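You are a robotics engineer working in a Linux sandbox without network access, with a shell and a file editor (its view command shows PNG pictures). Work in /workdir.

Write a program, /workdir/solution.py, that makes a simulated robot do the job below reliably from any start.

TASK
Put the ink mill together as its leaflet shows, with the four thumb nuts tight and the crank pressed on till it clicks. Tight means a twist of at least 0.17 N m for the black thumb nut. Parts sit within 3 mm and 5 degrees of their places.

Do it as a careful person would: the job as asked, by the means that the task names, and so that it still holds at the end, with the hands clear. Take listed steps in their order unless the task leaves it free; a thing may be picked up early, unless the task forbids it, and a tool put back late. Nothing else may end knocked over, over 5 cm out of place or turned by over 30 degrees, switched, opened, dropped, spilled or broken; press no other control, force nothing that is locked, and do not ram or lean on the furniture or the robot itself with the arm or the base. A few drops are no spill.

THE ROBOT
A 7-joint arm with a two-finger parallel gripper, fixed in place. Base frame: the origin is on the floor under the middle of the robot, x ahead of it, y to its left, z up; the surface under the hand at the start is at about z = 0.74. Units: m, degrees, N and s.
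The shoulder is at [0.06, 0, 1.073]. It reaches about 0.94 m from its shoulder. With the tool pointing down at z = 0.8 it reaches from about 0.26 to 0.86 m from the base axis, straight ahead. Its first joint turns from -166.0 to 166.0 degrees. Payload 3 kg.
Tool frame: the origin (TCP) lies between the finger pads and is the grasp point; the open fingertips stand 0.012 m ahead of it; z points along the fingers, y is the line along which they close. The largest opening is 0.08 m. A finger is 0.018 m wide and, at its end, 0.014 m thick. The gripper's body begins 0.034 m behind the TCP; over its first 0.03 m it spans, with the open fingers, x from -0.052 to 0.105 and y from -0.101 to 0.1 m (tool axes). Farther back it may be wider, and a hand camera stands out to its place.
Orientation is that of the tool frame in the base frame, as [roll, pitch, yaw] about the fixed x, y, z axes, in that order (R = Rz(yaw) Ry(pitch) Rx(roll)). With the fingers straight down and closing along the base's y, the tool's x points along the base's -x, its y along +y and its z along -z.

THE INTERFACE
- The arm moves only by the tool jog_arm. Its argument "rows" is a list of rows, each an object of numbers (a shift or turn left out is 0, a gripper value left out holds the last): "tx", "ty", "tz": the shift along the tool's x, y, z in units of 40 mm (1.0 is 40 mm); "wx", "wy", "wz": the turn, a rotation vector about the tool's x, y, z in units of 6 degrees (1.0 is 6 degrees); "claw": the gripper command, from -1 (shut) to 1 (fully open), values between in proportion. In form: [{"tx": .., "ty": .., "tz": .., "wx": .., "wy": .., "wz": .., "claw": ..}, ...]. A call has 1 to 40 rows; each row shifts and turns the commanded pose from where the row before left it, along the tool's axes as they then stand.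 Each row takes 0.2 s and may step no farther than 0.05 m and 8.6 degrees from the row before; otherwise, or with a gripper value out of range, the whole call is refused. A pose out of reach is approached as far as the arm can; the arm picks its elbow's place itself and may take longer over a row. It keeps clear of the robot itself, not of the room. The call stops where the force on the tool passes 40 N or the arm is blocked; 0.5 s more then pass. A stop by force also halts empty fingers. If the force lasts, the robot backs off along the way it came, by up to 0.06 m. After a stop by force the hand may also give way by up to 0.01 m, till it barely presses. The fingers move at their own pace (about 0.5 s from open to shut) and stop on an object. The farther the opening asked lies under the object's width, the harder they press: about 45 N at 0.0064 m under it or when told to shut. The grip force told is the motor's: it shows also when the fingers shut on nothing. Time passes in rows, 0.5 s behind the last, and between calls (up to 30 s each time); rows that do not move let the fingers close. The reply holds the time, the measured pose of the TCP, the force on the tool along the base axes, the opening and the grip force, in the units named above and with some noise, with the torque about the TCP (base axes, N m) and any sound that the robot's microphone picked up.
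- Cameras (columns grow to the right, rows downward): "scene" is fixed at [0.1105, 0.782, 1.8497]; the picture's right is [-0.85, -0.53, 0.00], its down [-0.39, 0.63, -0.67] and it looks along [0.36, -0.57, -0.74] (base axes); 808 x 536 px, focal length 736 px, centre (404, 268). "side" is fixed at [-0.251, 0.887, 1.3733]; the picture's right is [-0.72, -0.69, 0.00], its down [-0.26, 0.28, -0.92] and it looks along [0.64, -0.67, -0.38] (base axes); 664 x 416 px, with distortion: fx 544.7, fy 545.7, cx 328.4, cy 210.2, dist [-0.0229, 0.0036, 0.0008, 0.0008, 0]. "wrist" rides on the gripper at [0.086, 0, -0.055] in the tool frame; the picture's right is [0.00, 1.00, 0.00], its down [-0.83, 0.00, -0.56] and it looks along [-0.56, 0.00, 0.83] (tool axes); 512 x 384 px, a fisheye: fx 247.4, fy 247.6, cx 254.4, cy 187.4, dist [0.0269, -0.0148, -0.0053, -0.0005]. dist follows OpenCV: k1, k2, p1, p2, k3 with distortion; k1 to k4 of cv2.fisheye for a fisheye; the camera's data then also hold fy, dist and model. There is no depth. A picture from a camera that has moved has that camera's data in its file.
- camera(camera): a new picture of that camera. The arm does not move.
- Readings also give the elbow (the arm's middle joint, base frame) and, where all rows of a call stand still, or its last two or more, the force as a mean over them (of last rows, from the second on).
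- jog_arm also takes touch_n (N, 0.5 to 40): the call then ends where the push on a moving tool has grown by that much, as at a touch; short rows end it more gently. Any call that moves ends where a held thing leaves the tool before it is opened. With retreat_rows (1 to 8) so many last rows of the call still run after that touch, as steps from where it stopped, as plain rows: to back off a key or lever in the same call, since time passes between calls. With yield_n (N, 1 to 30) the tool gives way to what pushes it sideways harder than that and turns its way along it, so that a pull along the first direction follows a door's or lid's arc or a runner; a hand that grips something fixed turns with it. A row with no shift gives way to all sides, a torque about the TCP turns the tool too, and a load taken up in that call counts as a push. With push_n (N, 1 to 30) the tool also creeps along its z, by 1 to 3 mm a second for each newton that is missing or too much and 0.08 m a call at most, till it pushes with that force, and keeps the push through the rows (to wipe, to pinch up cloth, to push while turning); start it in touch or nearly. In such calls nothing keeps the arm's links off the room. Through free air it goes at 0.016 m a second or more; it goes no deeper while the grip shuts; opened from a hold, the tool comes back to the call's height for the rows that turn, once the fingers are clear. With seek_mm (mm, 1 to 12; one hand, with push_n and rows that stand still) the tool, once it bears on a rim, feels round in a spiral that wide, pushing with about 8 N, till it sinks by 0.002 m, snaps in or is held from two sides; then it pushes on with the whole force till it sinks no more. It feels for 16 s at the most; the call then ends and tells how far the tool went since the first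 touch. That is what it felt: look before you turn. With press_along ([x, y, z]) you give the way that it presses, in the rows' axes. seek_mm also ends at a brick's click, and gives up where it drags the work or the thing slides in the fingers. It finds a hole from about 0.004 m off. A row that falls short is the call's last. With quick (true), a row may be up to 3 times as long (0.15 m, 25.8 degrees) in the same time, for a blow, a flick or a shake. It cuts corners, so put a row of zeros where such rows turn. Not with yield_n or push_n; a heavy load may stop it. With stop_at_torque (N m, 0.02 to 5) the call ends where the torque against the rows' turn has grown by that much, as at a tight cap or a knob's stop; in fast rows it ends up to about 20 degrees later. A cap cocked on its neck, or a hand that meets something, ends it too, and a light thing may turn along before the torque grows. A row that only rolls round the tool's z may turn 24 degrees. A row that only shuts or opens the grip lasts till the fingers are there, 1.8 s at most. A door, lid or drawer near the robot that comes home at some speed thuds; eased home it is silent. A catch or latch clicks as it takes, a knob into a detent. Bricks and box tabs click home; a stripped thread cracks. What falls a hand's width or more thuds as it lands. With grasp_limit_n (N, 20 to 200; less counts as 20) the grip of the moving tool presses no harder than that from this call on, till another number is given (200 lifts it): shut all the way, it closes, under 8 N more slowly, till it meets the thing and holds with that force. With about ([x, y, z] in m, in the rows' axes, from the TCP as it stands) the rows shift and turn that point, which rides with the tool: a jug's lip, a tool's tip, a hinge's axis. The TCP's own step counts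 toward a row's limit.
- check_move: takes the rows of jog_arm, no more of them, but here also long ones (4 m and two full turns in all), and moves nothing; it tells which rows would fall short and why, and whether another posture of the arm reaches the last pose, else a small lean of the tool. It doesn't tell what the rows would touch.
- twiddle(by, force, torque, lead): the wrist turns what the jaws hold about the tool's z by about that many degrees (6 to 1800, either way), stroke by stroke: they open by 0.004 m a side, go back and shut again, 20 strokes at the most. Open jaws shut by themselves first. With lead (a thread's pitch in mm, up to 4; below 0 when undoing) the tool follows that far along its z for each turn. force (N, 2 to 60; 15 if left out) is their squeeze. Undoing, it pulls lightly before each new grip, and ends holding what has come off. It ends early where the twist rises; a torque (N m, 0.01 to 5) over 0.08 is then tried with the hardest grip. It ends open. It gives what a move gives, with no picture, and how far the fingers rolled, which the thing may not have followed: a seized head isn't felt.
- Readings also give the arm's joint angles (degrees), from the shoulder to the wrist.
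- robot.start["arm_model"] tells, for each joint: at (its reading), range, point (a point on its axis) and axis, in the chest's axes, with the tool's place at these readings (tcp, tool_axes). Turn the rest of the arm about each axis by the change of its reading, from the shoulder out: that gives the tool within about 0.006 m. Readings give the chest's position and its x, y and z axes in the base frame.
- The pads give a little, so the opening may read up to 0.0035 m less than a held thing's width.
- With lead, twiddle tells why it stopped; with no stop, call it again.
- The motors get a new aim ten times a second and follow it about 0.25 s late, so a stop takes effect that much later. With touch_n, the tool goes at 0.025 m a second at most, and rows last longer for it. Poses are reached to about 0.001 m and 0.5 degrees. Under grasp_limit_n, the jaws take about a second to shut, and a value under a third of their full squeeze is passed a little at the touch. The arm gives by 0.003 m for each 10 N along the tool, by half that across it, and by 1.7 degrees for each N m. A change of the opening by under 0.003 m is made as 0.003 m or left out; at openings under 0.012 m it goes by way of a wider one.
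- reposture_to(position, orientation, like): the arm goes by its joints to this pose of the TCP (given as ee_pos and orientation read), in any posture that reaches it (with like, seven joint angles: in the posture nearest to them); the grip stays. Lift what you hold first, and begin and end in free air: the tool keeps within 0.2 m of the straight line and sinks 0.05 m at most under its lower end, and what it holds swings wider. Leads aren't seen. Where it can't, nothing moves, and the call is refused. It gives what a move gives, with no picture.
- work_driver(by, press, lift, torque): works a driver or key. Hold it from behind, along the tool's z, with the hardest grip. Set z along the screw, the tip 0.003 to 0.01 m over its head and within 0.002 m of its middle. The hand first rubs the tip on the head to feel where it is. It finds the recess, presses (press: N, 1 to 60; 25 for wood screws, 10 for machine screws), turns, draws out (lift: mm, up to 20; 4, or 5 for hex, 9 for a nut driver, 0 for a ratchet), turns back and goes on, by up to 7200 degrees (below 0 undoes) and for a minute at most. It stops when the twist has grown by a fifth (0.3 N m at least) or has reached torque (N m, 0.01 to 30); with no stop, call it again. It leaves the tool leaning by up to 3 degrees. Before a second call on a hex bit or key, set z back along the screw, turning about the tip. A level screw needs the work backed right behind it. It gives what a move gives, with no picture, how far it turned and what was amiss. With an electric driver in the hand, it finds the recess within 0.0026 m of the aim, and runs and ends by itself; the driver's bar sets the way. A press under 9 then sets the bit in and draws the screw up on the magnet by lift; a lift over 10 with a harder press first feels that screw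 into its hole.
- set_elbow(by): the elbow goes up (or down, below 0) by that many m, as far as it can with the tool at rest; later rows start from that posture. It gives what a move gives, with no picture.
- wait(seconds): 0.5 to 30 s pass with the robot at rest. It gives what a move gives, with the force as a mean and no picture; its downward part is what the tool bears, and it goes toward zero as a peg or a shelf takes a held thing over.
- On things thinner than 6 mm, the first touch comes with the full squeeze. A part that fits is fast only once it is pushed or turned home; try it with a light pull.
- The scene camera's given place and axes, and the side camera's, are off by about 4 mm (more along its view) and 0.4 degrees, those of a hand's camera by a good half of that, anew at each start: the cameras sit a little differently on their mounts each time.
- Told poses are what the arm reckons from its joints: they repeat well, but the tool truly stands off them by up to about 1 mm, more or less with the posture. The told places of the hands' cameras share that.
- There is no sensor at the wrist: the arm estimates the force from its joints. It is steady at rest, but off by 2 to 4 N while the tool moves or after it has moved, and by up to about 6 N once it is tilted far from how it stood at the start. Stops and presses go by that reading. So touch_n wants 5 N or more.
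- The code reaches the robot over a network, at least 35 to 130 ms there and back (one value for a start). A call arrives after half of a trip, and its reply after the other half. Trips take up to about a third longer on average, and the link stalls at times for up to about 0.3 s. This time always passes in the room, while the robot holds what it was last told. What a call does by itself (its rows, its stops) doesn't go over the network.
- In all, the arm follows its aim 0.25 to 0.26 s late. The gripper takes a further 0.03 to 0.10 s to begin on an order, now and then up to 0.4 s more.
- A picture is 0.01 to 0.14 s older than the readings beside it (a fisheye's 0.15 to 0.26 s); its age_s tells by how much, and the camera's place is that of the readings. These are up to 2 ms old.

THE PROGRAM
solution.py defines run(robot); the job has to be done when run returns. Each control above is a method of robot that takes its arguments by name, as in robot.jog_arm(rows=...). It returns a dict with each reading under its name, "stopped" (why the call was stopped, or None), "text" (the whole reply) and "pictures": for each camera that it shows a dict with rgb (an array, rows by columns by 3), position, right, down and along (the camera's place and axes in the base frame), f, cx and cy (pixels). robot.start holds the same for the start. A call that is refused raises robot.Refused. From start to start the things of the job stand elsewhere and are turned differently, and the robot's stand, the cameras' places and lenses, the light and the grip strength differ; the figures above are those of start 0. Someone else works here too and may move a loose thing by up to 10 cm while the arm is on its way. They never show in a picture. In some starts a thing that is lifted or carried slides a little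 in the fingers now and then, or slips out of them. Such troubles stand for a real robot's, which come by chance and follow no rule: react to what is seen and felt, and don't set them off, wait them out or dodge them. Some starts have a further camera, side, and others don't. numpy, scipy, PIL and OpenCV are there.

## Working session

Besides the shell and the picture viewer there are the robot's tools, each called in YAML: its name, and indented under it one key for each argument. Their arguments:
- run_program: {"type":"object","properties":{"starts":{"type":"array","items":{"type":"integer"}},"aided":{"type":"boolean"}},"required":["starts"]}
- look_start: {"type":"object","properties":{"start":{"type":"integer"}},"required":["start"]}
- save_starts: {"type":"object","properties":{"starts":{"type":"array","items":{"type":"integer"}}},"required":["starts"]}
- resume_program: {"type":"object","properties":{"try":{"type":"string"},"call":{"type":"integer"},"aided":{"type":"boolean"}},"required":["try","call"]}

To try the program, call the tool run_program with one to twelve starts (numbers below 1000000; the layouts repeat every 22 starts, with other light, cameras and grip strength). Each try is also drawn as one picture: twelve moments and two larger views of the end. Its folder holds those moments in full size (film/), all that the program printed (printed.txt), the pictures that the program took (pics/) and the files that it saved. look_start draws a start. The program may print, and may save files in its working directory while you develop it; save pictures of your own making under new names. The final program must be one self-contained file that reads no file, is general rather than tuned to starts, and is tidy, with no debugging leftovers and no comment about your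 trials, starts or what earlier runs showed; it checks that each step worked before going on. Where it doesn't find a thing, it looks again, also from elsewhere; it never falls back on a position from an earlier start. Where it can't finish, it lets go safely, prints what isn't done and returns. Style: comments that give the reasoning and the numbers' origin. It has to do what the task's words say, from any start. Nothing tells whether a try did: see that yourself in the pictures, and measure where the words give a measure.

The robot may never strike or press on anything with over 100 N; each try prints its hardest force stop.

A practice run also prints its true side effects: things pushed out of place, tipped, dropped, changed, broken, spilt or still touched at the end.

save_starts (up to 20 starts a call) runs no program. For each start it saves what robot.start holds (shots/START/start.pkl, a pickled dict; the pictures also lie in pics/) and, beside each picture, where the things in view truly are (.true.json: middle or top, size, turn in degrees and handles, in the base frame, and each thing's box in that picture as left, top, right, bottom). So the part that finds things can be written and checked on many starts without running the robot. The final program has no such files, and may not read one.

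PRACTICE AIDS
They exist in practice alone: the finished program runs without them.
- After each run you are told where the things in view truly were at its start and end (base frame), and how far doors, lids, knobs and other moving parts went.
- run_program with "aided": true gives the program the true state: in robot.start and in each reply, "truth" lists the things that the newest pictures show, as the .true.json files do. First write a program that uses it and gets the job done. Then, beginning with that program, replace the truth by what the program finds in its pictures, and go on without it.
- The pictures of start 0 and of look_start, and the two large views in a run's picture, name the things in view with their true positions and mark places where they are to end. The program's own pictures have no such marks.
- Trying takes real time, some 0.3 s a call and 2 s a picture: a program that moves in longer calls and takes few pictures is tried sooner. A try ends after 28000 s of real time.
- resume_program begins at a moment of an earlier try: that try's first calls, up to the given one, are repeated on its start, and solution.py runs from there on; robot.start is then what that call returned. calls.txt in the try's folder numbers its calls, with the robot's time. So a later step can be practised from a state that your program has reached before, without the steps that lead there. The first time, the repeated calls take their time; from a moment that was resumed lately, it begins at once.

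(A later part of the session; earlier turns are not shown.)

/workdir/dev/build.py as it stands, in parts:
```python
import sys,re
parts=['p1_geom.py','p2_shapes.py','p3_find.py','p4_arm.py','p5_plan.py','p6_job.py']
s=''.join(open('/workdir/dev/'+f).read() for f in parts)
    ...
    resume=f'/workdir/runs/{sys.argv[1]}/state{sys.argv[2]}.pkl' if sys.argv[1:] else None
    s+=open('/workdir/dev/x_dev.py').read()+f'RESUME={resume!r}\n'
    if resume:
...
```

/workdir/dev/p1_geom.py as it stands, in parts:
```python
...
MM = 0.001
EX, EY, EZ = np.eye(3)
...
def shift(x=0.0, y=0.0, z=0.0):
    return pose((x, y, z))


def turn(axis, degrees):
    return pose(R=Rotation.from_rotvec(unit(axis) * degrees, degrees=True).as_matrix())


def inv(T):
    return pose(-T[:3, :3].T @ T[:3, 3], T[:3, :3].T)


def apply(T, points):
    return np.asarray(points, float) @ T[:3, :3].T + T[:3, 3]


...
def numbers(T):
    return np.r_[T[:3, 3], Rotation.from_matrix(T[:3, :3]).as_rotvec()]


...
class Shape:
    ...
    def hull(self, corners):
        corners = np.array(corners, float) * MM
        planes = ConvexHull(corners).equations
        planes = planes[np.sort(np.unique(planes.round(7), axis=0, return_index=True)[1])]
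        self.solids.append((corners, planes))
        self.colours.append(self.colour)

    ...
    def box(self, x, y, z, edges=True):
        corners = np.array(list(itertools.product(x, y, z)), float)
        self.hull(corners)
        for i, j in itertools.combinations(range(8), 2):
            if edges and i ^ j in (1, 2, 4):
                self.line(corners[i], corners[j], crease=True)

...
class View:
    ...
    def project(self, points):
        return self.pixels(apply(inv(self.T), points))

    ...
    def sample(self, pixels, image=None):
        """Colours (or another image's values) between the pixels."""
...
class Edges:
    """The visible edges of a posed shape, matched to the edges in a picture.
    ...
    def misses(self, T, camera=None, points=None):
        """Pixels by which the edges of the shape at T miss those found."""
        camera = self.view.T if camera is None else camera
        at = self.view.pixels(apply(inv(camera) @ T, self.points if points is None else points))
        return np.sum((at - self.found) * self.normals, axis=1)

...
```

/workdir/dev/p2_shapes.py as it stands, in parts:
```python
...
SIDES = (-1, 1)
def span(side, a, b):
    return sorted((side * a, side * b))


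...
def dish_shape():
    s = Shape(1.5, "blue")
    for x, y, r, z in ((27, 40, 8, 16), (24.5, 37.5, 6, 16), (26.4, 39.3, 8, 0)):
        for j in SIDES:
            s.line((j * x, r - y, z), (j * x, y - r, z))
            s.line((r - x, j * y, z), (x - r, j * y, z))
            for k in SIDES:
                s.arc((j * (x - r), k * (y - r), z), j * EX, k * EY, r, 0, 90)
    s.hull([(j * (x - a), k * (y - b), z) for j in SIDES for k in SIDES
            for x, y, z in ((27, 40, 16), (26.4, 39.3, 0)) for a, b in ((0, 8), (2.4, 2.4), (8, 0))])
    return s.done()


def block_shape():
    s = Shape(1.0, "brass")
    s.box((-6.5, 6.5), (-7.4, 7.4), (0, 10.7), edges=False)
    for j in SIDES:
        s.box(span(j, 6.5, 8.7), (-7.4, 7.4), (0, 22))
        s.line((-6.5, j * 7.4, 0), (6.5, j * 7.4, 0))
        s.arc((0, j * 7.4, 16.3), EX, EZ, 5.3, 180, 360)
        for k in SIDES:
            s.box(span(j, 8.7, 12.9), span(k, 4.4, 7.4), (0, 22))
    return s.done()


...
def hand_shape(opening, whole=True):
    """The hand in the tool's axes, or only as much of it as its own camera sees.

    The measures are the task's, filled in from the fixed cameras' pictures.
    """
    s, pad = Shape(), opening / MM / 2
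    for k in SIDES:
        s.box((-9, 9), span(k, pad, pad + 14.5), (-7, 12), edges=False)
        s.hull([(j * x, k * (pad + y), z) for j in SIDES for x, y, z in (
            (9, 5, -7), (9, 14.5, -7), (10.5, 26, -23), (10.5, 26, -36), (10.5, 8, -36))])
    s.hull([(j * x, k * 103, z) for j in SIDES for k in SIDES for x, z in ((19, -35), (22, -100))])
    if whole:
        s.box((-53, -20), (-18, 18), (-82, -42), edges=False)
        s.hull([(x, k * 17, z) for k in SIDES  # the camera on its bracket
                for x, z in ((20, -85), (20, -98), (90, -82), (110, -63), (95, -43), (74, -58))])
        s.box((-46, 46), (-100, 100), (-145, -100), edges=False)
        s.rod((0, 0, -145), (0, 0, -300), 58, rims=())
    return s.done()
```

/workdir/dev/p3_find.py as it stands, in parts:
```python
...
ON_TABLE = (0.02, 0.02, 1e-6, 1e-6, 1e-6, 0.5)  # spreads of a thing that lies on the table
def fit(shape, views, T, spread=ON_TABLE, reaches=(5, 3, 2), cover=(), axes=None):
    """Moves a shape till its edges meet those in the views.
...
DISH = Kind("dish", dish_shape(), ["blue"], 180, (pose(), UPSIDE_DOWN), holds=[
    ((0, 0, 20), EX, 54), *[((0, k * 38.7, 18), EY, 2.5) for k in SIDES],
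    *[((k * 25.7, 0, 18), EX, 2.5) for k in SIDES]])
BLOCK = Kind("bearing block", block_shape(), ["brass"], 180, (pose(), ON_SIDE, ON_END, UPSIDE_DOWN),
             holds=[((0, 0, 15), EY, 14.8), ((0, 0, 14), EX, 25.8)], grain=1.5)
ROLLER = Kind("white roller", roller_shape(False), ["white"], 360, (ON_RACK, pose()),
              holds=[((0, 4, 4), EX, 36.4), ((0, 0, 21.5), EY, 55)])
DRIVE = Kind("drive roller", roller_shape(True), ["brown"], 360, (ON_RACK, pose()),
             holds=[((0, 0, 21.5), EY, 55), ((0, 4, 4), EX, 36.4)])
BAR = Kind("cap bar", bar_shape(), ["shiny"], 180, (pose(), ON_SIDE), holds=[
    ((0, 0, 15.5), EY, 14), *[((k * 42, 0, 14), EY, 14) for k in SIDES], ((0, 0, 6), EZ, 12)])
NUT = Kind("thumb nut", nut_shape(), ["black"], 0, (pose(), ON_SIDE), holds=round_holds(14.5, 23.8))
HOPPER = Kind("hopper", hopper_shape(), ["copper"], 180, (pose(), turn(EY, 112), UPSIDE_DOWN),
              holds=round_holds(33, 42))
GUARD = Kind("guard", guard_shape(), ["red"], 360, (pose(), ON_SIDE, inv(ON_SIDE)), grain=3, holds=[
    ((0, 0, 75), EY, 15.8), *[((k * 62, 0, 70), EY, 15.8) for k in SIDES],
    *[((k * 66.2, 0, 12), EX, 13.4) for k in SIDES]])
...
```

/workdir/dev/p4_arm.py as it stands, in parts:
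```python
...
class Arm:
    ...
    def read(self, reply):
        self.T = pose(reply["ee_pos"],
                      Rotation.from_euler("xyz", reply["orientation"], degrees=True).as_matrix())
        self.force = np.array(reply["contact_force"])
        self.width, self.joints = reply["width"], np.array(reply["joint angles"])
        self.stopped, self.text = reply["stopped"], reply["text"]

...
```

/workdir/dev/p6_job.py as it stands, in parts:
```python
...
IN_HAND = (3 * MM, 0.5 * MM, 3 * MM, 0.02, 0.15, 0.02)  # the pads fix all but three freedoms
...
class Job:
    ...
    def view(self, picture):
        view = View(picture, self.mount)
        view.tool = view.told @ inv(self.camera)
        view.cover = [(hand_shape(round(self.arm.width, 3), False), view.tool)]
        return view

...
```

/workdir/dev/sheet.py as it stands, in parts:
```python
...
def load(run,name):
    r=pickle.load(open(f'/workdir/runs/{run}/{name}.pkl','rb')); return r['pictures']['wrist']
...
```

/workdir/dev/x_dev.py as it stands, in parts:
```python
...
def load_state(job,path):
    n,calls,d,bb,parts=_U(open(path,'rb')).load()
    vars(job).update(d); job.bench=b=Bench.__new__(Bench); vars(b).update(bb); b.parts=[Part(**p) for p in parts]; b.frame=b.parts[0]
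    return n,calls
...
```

View /workdir/pics/a.png

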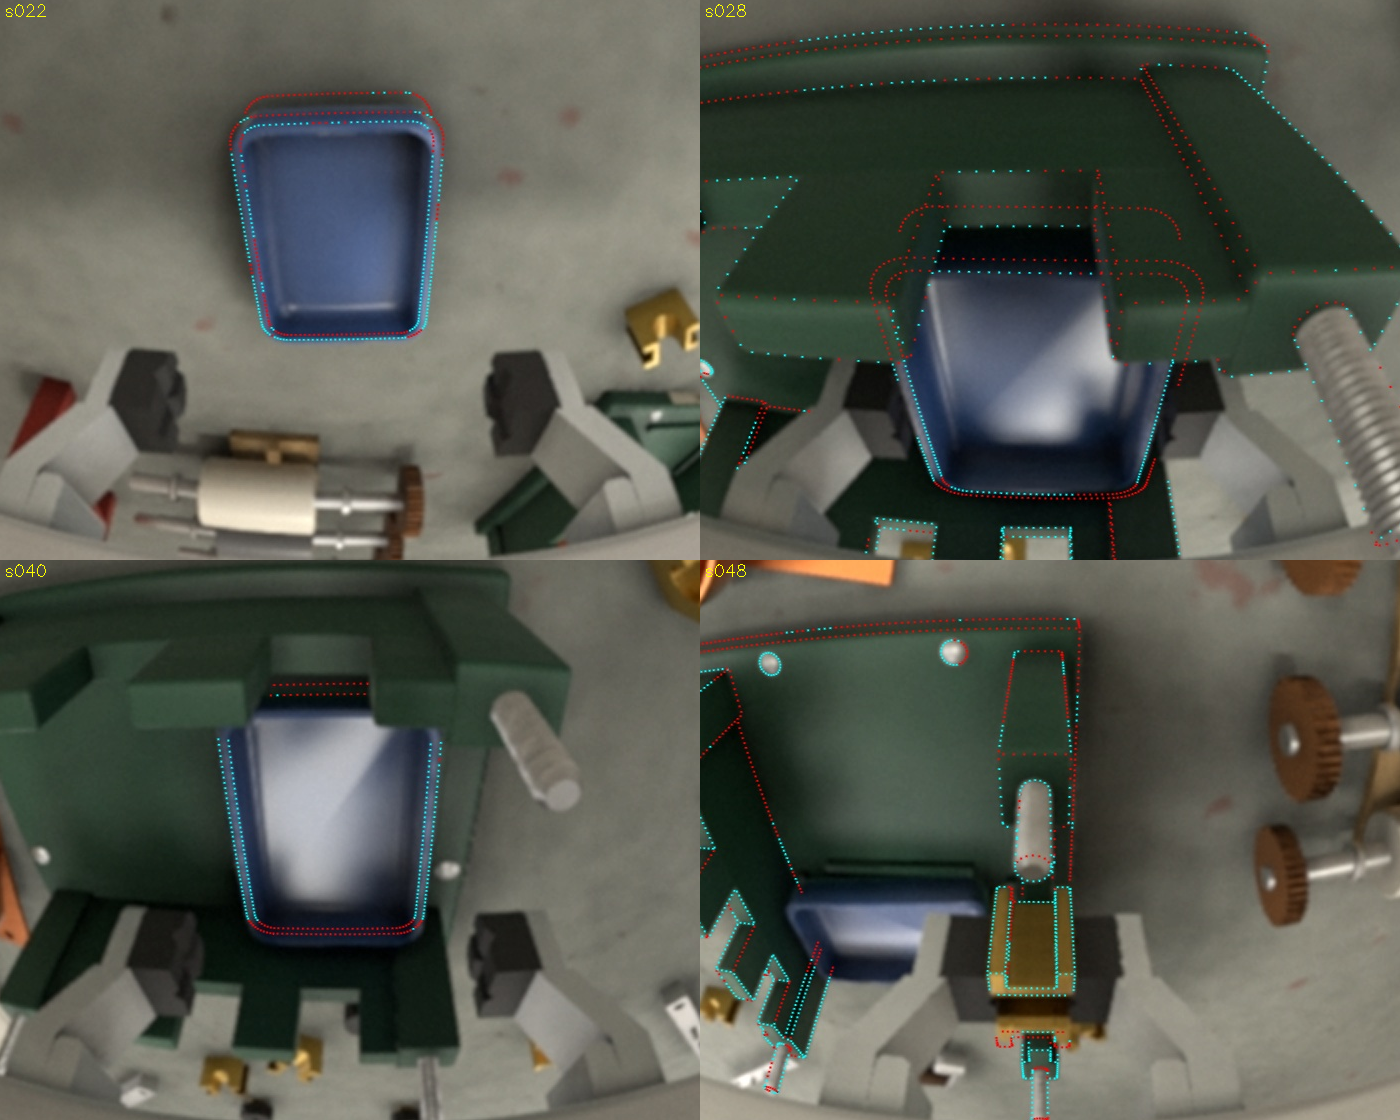

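```bash
cd /workdir/dev; cat > off.py <<'E'
import json,pickle,time,sys,glob,os
exec(''.join(open(f'/workdir/dev/{f}').read() for f in ('p1_geom.py','p2_shapes.py','p3_find.py','p4_arm.py','p5_plan.py','p6_job.py','x_dev.py')))
def note(*a): print('#',*map(_fmt,a))
def sketch(*a): pass
def grid(ims,cols):
    ims=list(ims)
    while len(ims)%cols: ims.append(np.zeros_like(ims[0]))
    return np.vstack([np.hstack(ims[i:i+cols]) for i in range(0,len(ims),cols)])
def show(ims,cols,name='a'): cv2.imwrite(f'/workdir/pics/{name}.png',grid(ims,cols)[...,::-1])
def rundir(r): return glob.glob(f'/workdir/runs/{r}*')[0]
def job_at(r,n):
    j=Job.__new__(Job); load_state(j,f'{rundir(r)}/state{n}.pkl'); return j
def pic(r,c,j=None,width=None):
    j=j or job_at(r,0)
    if width is None:
        width=0.08
        for l in open(rundir(r)+'/log.txt'):
            if l[0].isdigit() and int(l.split()[0])<c and ' w=' in l: width=float(l.split(' w=')[1].split()[0])
    j.arm=type('A',(),dict(width=width))
    return j.view(pickle.load(open(f'{rundir(r)}/c{c:03d}.pkl','rb')))
def ortho(v,T,hx,hy,s=0.2,gain=1.8,tick=10):
    """plane z=0 of T; picture right=+x, up=+y; mm"""
    g=np.mgrid[-hx:hx:s,hy:-hy:-s].T; P=apply(T,np.dstack([g,0*g[...,0]])*MM)
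    im=np.clip(v.sample(v.project(P),v.rgb.astype(np.float32))*gain,0,255).astype(np.uint8).copy()
    for i in range(-int(hx/tick),int(hx/tick)+1):
        u=int(round((hx+i*tick)/s)); cv2.putText(im,str(i*tick),(u-8,10),0,0.33,(255,255,0),1)
        for j in range(-int(hy/tick),int(hy/tick)+1):
            w=int(round((hy-j*tick)/s)); cv2.circle(im,(u,w),1,(255,0,255) if i and j else (255,255,0),-1)
            if i==0: cv2.putText(im,str(j*tick),(0,w+3),0,0.33,(255,255,0),1)
    return im
def close(v,at,half,n=450,gain=1.5,items=(),cover=()):
    c=v.project(np.array(at)); r=half*v.focal[0]/np.linalg.norm(at-v.eye); k=n/2/r
    M=np.array([[k,0,n/2-k*c[0]],[0,k,n/2-k*c[1]]]); im=np.clip(cv2.warpAffine(v.rgb,M,(n,n),flags=cv2.INTER_CUBIC)*float(gain),0,255).astype(np.uint8)
    for sh,T in items:
        e=Edges(v,sh,T,2,[*v.cover,*cover])
        if not len(e.points): continue
        for p,m,s in zip(v.project(apply(T,e.points))*k+M[:,2],e.misses(T),e.strength):
            cv2.circle(im,(int(p[0]*16),int(p[1]*16)),10,(0,255,255) if abs(m)<1 and s>6 else (255,0,0),-1,cv2.LINE_AA,4)
    return im
KN=dict(dish=DISH,block=BLOCK,white=ROLLER,grey=DRIVE,bar=BAR,nut=NUT,hopper=HOPPER,guard=GUARD)
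def truth(i):
    seen={}
    for c in ['scene','wrist','side']:
        for t in json.load(open(f'/workdir/shots/{i}/pics/000_{c}.true.json'))['things']: seen[tuple(t['centre'])]=t
    out=[]
    for t in seen.values():
        k=t['name'].split()[-1]; x,y,z=t['centre']; a=t['yaw']
        if k=='roller':
            k=t['name'].split()[0]
            if k=='white': T=shift(x,y,.7637)@turn(EZ,a+180)@shift(0,-0.0065,0)
            else: T=shift(x,y,.7637)@turn(EZ,a)@shift(0,0.001,0)
        else: T=shift(x,y,.74)@turn(EZ,a+90)
        out.append((KN[k],T))
    return out
E
cat > t.py <<'E'
from off import *
r='007_start2'; j=job_at(r,0); F=j.bench.frame.T; print(F, apply(inv(F),[0.629,0.085,0.763]))
show([ortho(pic(r,c,j),F@shift(-0.037,0,0.010),50,55,0.22,3.0) for c in (2,4,6,8)]+[ortho(pic(r,c,j),F@shift(-0.037,0,0.010),50,55,0.22,3.0) for c in (40,62)],3)
print([t for t in json.load(open('../shots/2/pics/000_scene.true.json'))['things'] if 'dish' in t['name'] or 'block' in t['name']][:2])
E
python t.py
```

```text
[[ 1.    0.    0.    0.67]
 [-0.    1.    0.    0.08]
 [-0.   -0.    1.    0.74]
 [ 0.    0.    0.    1.  ]] [-0.04  0.01  0.02]
[{'name': 'blue catch dish', 'centre': [0.518, -0.132, 0.748], 'size': [0.08, 0.054, 0.016], 'yaw': -166.0, 'tilt': 0, 'foot_top_z': [0.74, 0.756], 'box': [413, 390, 473, 455]}, {'name': 'brass bearing block', 'centre': [0.533, 0.005, 0.751], 'size': [0.015, 0.026, 0.022], 'yaw': 39.0, 'tilt': 0, 'foot_top_z': [0.74, 0.762], 'box': [378, 339, 398, 357]}]
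```

View /workdir/pics/a.png

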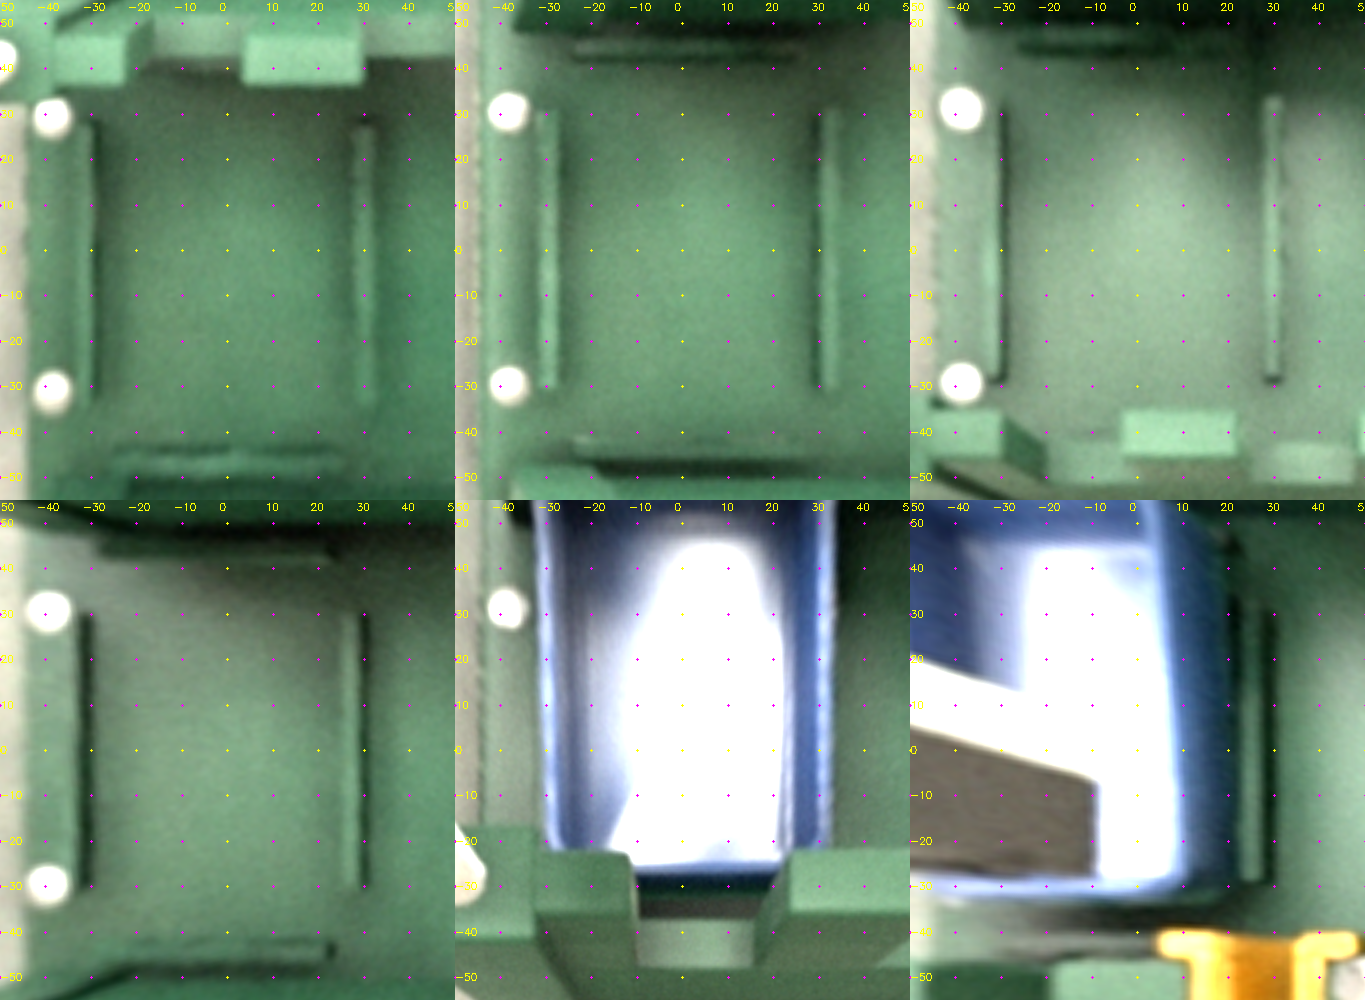

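```bash
cd /workdir/dev; cat > t.py <<'E'
from off import *
r='007_start2'; j=job_at(r,0); F=j.bench.frame.T
v=pic(r,22,j); T=shift(0.518,-0.132,0.74)@turn(EZ,-166+90); ims=[close(v,T[:3,3],0.05,items=[(DISH.shape,T)])]
T2,s=fit(DISH.shape,[v],T,ON_TABLE,(3,2,2)); print(s,numbers(inv(T)@T2)*1000); ims+=[close(v,T[:3,3],0.05,items=[(DISH.shape,T2)]),close(v,T[:3,3],0.05)]
for c in (48,70):
    v=pic(r,c,j); T=v.tool@shift(0,0,0.015)@turn(EX,180)
    T2,s=fit(BLOCK.shape,[v],T,(3e-3,5e-4,3e-3,1e-4,1e-4,1e-4),(5,3,2),axes=v.tool); note(s,numbers(inv(T)@T2))
    T3,s=fit(BLOCK.shape,[v],T,IN_HAND,(5,3,2),axes=v.tool); note(s,numbers(inv(T)@T3))
    at=apply(T,BLOCK.middle); ims+=[close(v,at,0.022,items=[(BLOCK.shape,T2)]),close(v,at,0.022,items=[(BLOCK.shape,T3)]),close(v,at,0.022)]
show(ims,3)
E
python t.py
```

```text
0.7442722153676604 [ 0.76 -1.21 -0.    0.    0.    3.24]
# 0.743 [0.9 -0.1 -0.7 | -0.0 0.0 -0.0]
# 0.755 [1.5 -0.1 -0.2 | -0.2 -3.0 -0.3]
# 0.755 [0.3 -0.0 -0.7 | 0.0 -0.0 -0.0]
# 0.842 [-0.8 0.1 0.3 | 0.3 4.8 -0.1]
```

View /workdir/pics/a.png

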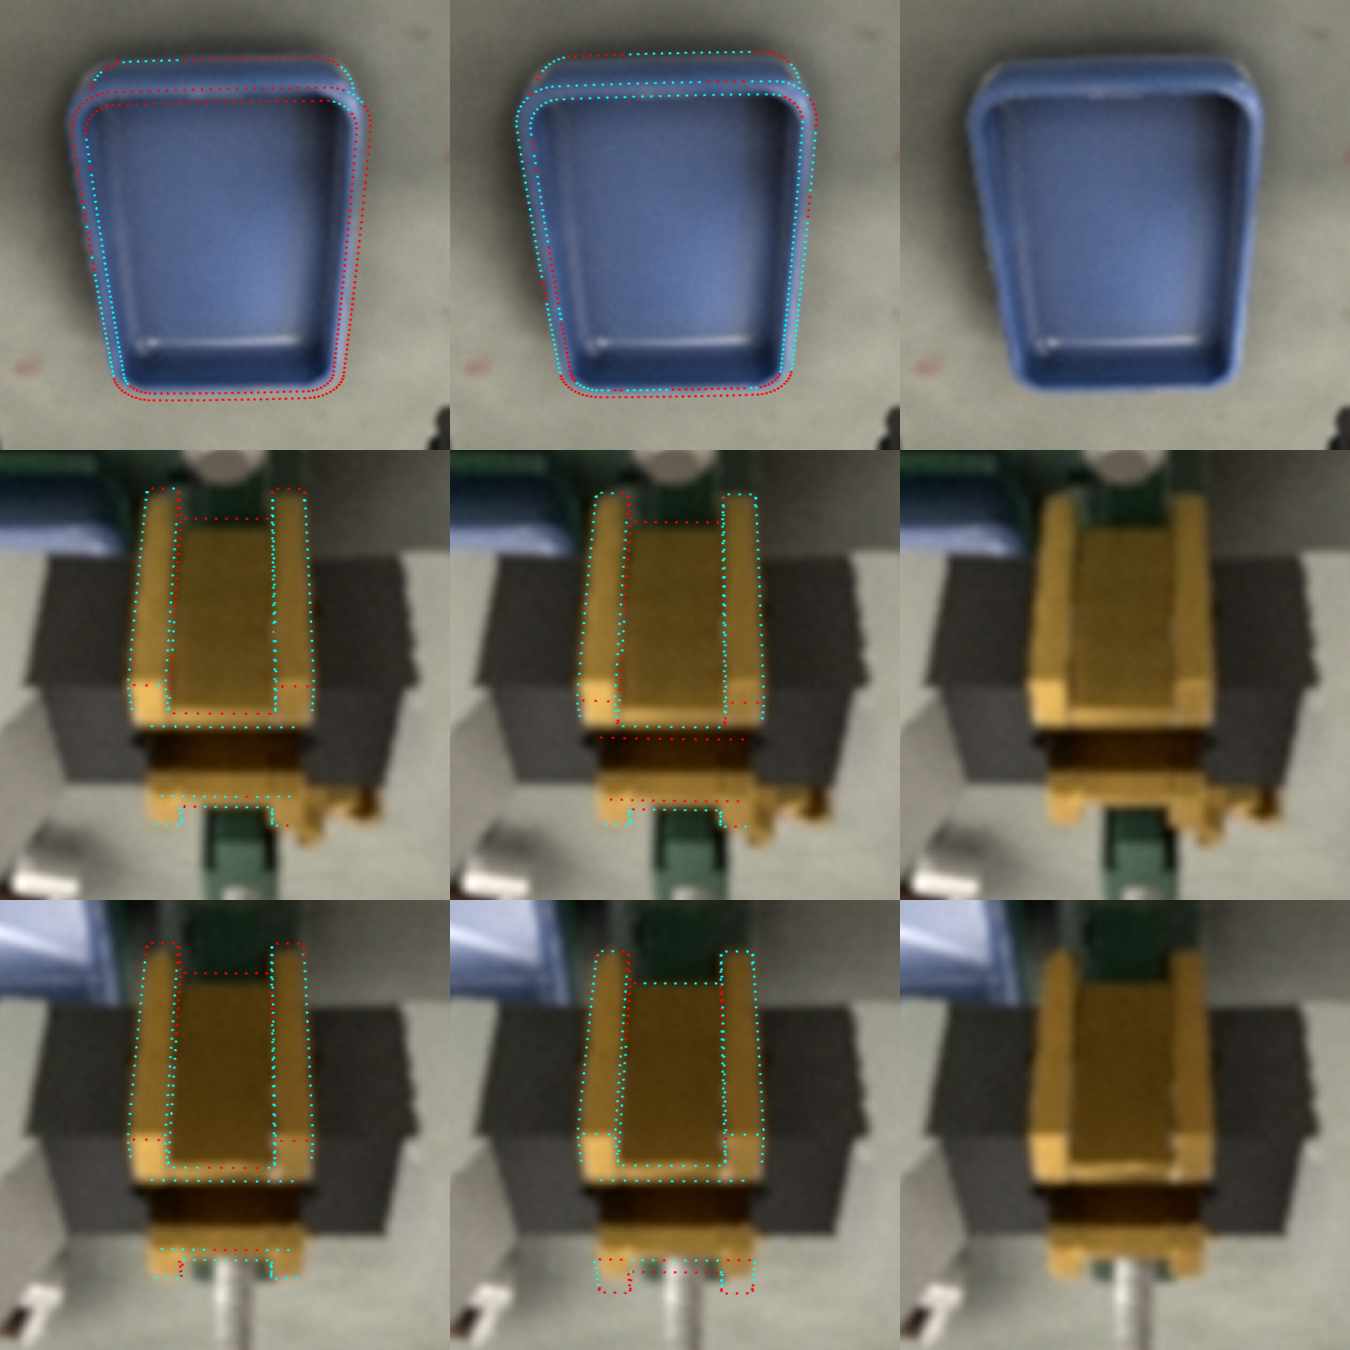

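```bash
cd /workdir/dev; python - <<'E'
s=open('p2_shapes.py').read()
s=s.replace("""((27, 40, 8, 16), (24.5, 37.5, 6, 16), (26.4, 39.3, 8, 0)):""","""((26.8, 39.8, 8, 15.5), (24.7, 37.7, 6, 15.5), (26, 39, 9, 0.8)):""")
s=s.replace("""for x, y, z in ((27, 40, 16), (26.4, 39.3, 0)) for""","""for x, y, z in ((26.8, 39.8, 15.5), (25.9, 38.8, 0)) for""")
s=s.replace("""        s.box(span(j, 6.5, 8.7), (-7.4, 7.4), (0, 22))
""","""        s.box(span(j, 6.5, 8.7), (-7.4, 7.4), (1.4, 22))  # the lower edges are chamfered
""").replace("span(k, 4.4, 7.4), (0, 22))","span(k, 4.4, 7.4), (0.9, 22))")
s=s.replace("""    s.hull([(j * x, k * 103, z) for j in SIDES for k in SIDES for x, z in ((19, -35), (22, -100))])
""","""    s.hull([(j * x, k * y, z) for j in SIDES for k in SIDES
            for x, y, z in ((19, 103, -35), (22, 103, -100), (32 if whole else 22, 15, -100))])
""")
open('p2_shapes.py','w').write(s)
E
python t.py
```

```text
0.7717184004878793 [ 0.83 -1.23 -0.   -0.    0.    9.49]
# 0.86 [1.1 -0.1 -0.7 | -0.0 0.0 -0.0]
# 0.912 [1.1 -0.0 -0.6 | -0.1 0.4 -0.3]
# 0.835 [0.4 -0.0 -0.7 | 0.0 0.0 -0.0]
# 0.879 [0.1 0.1 -0.7 | 0.2 1.1 -0.3]
```

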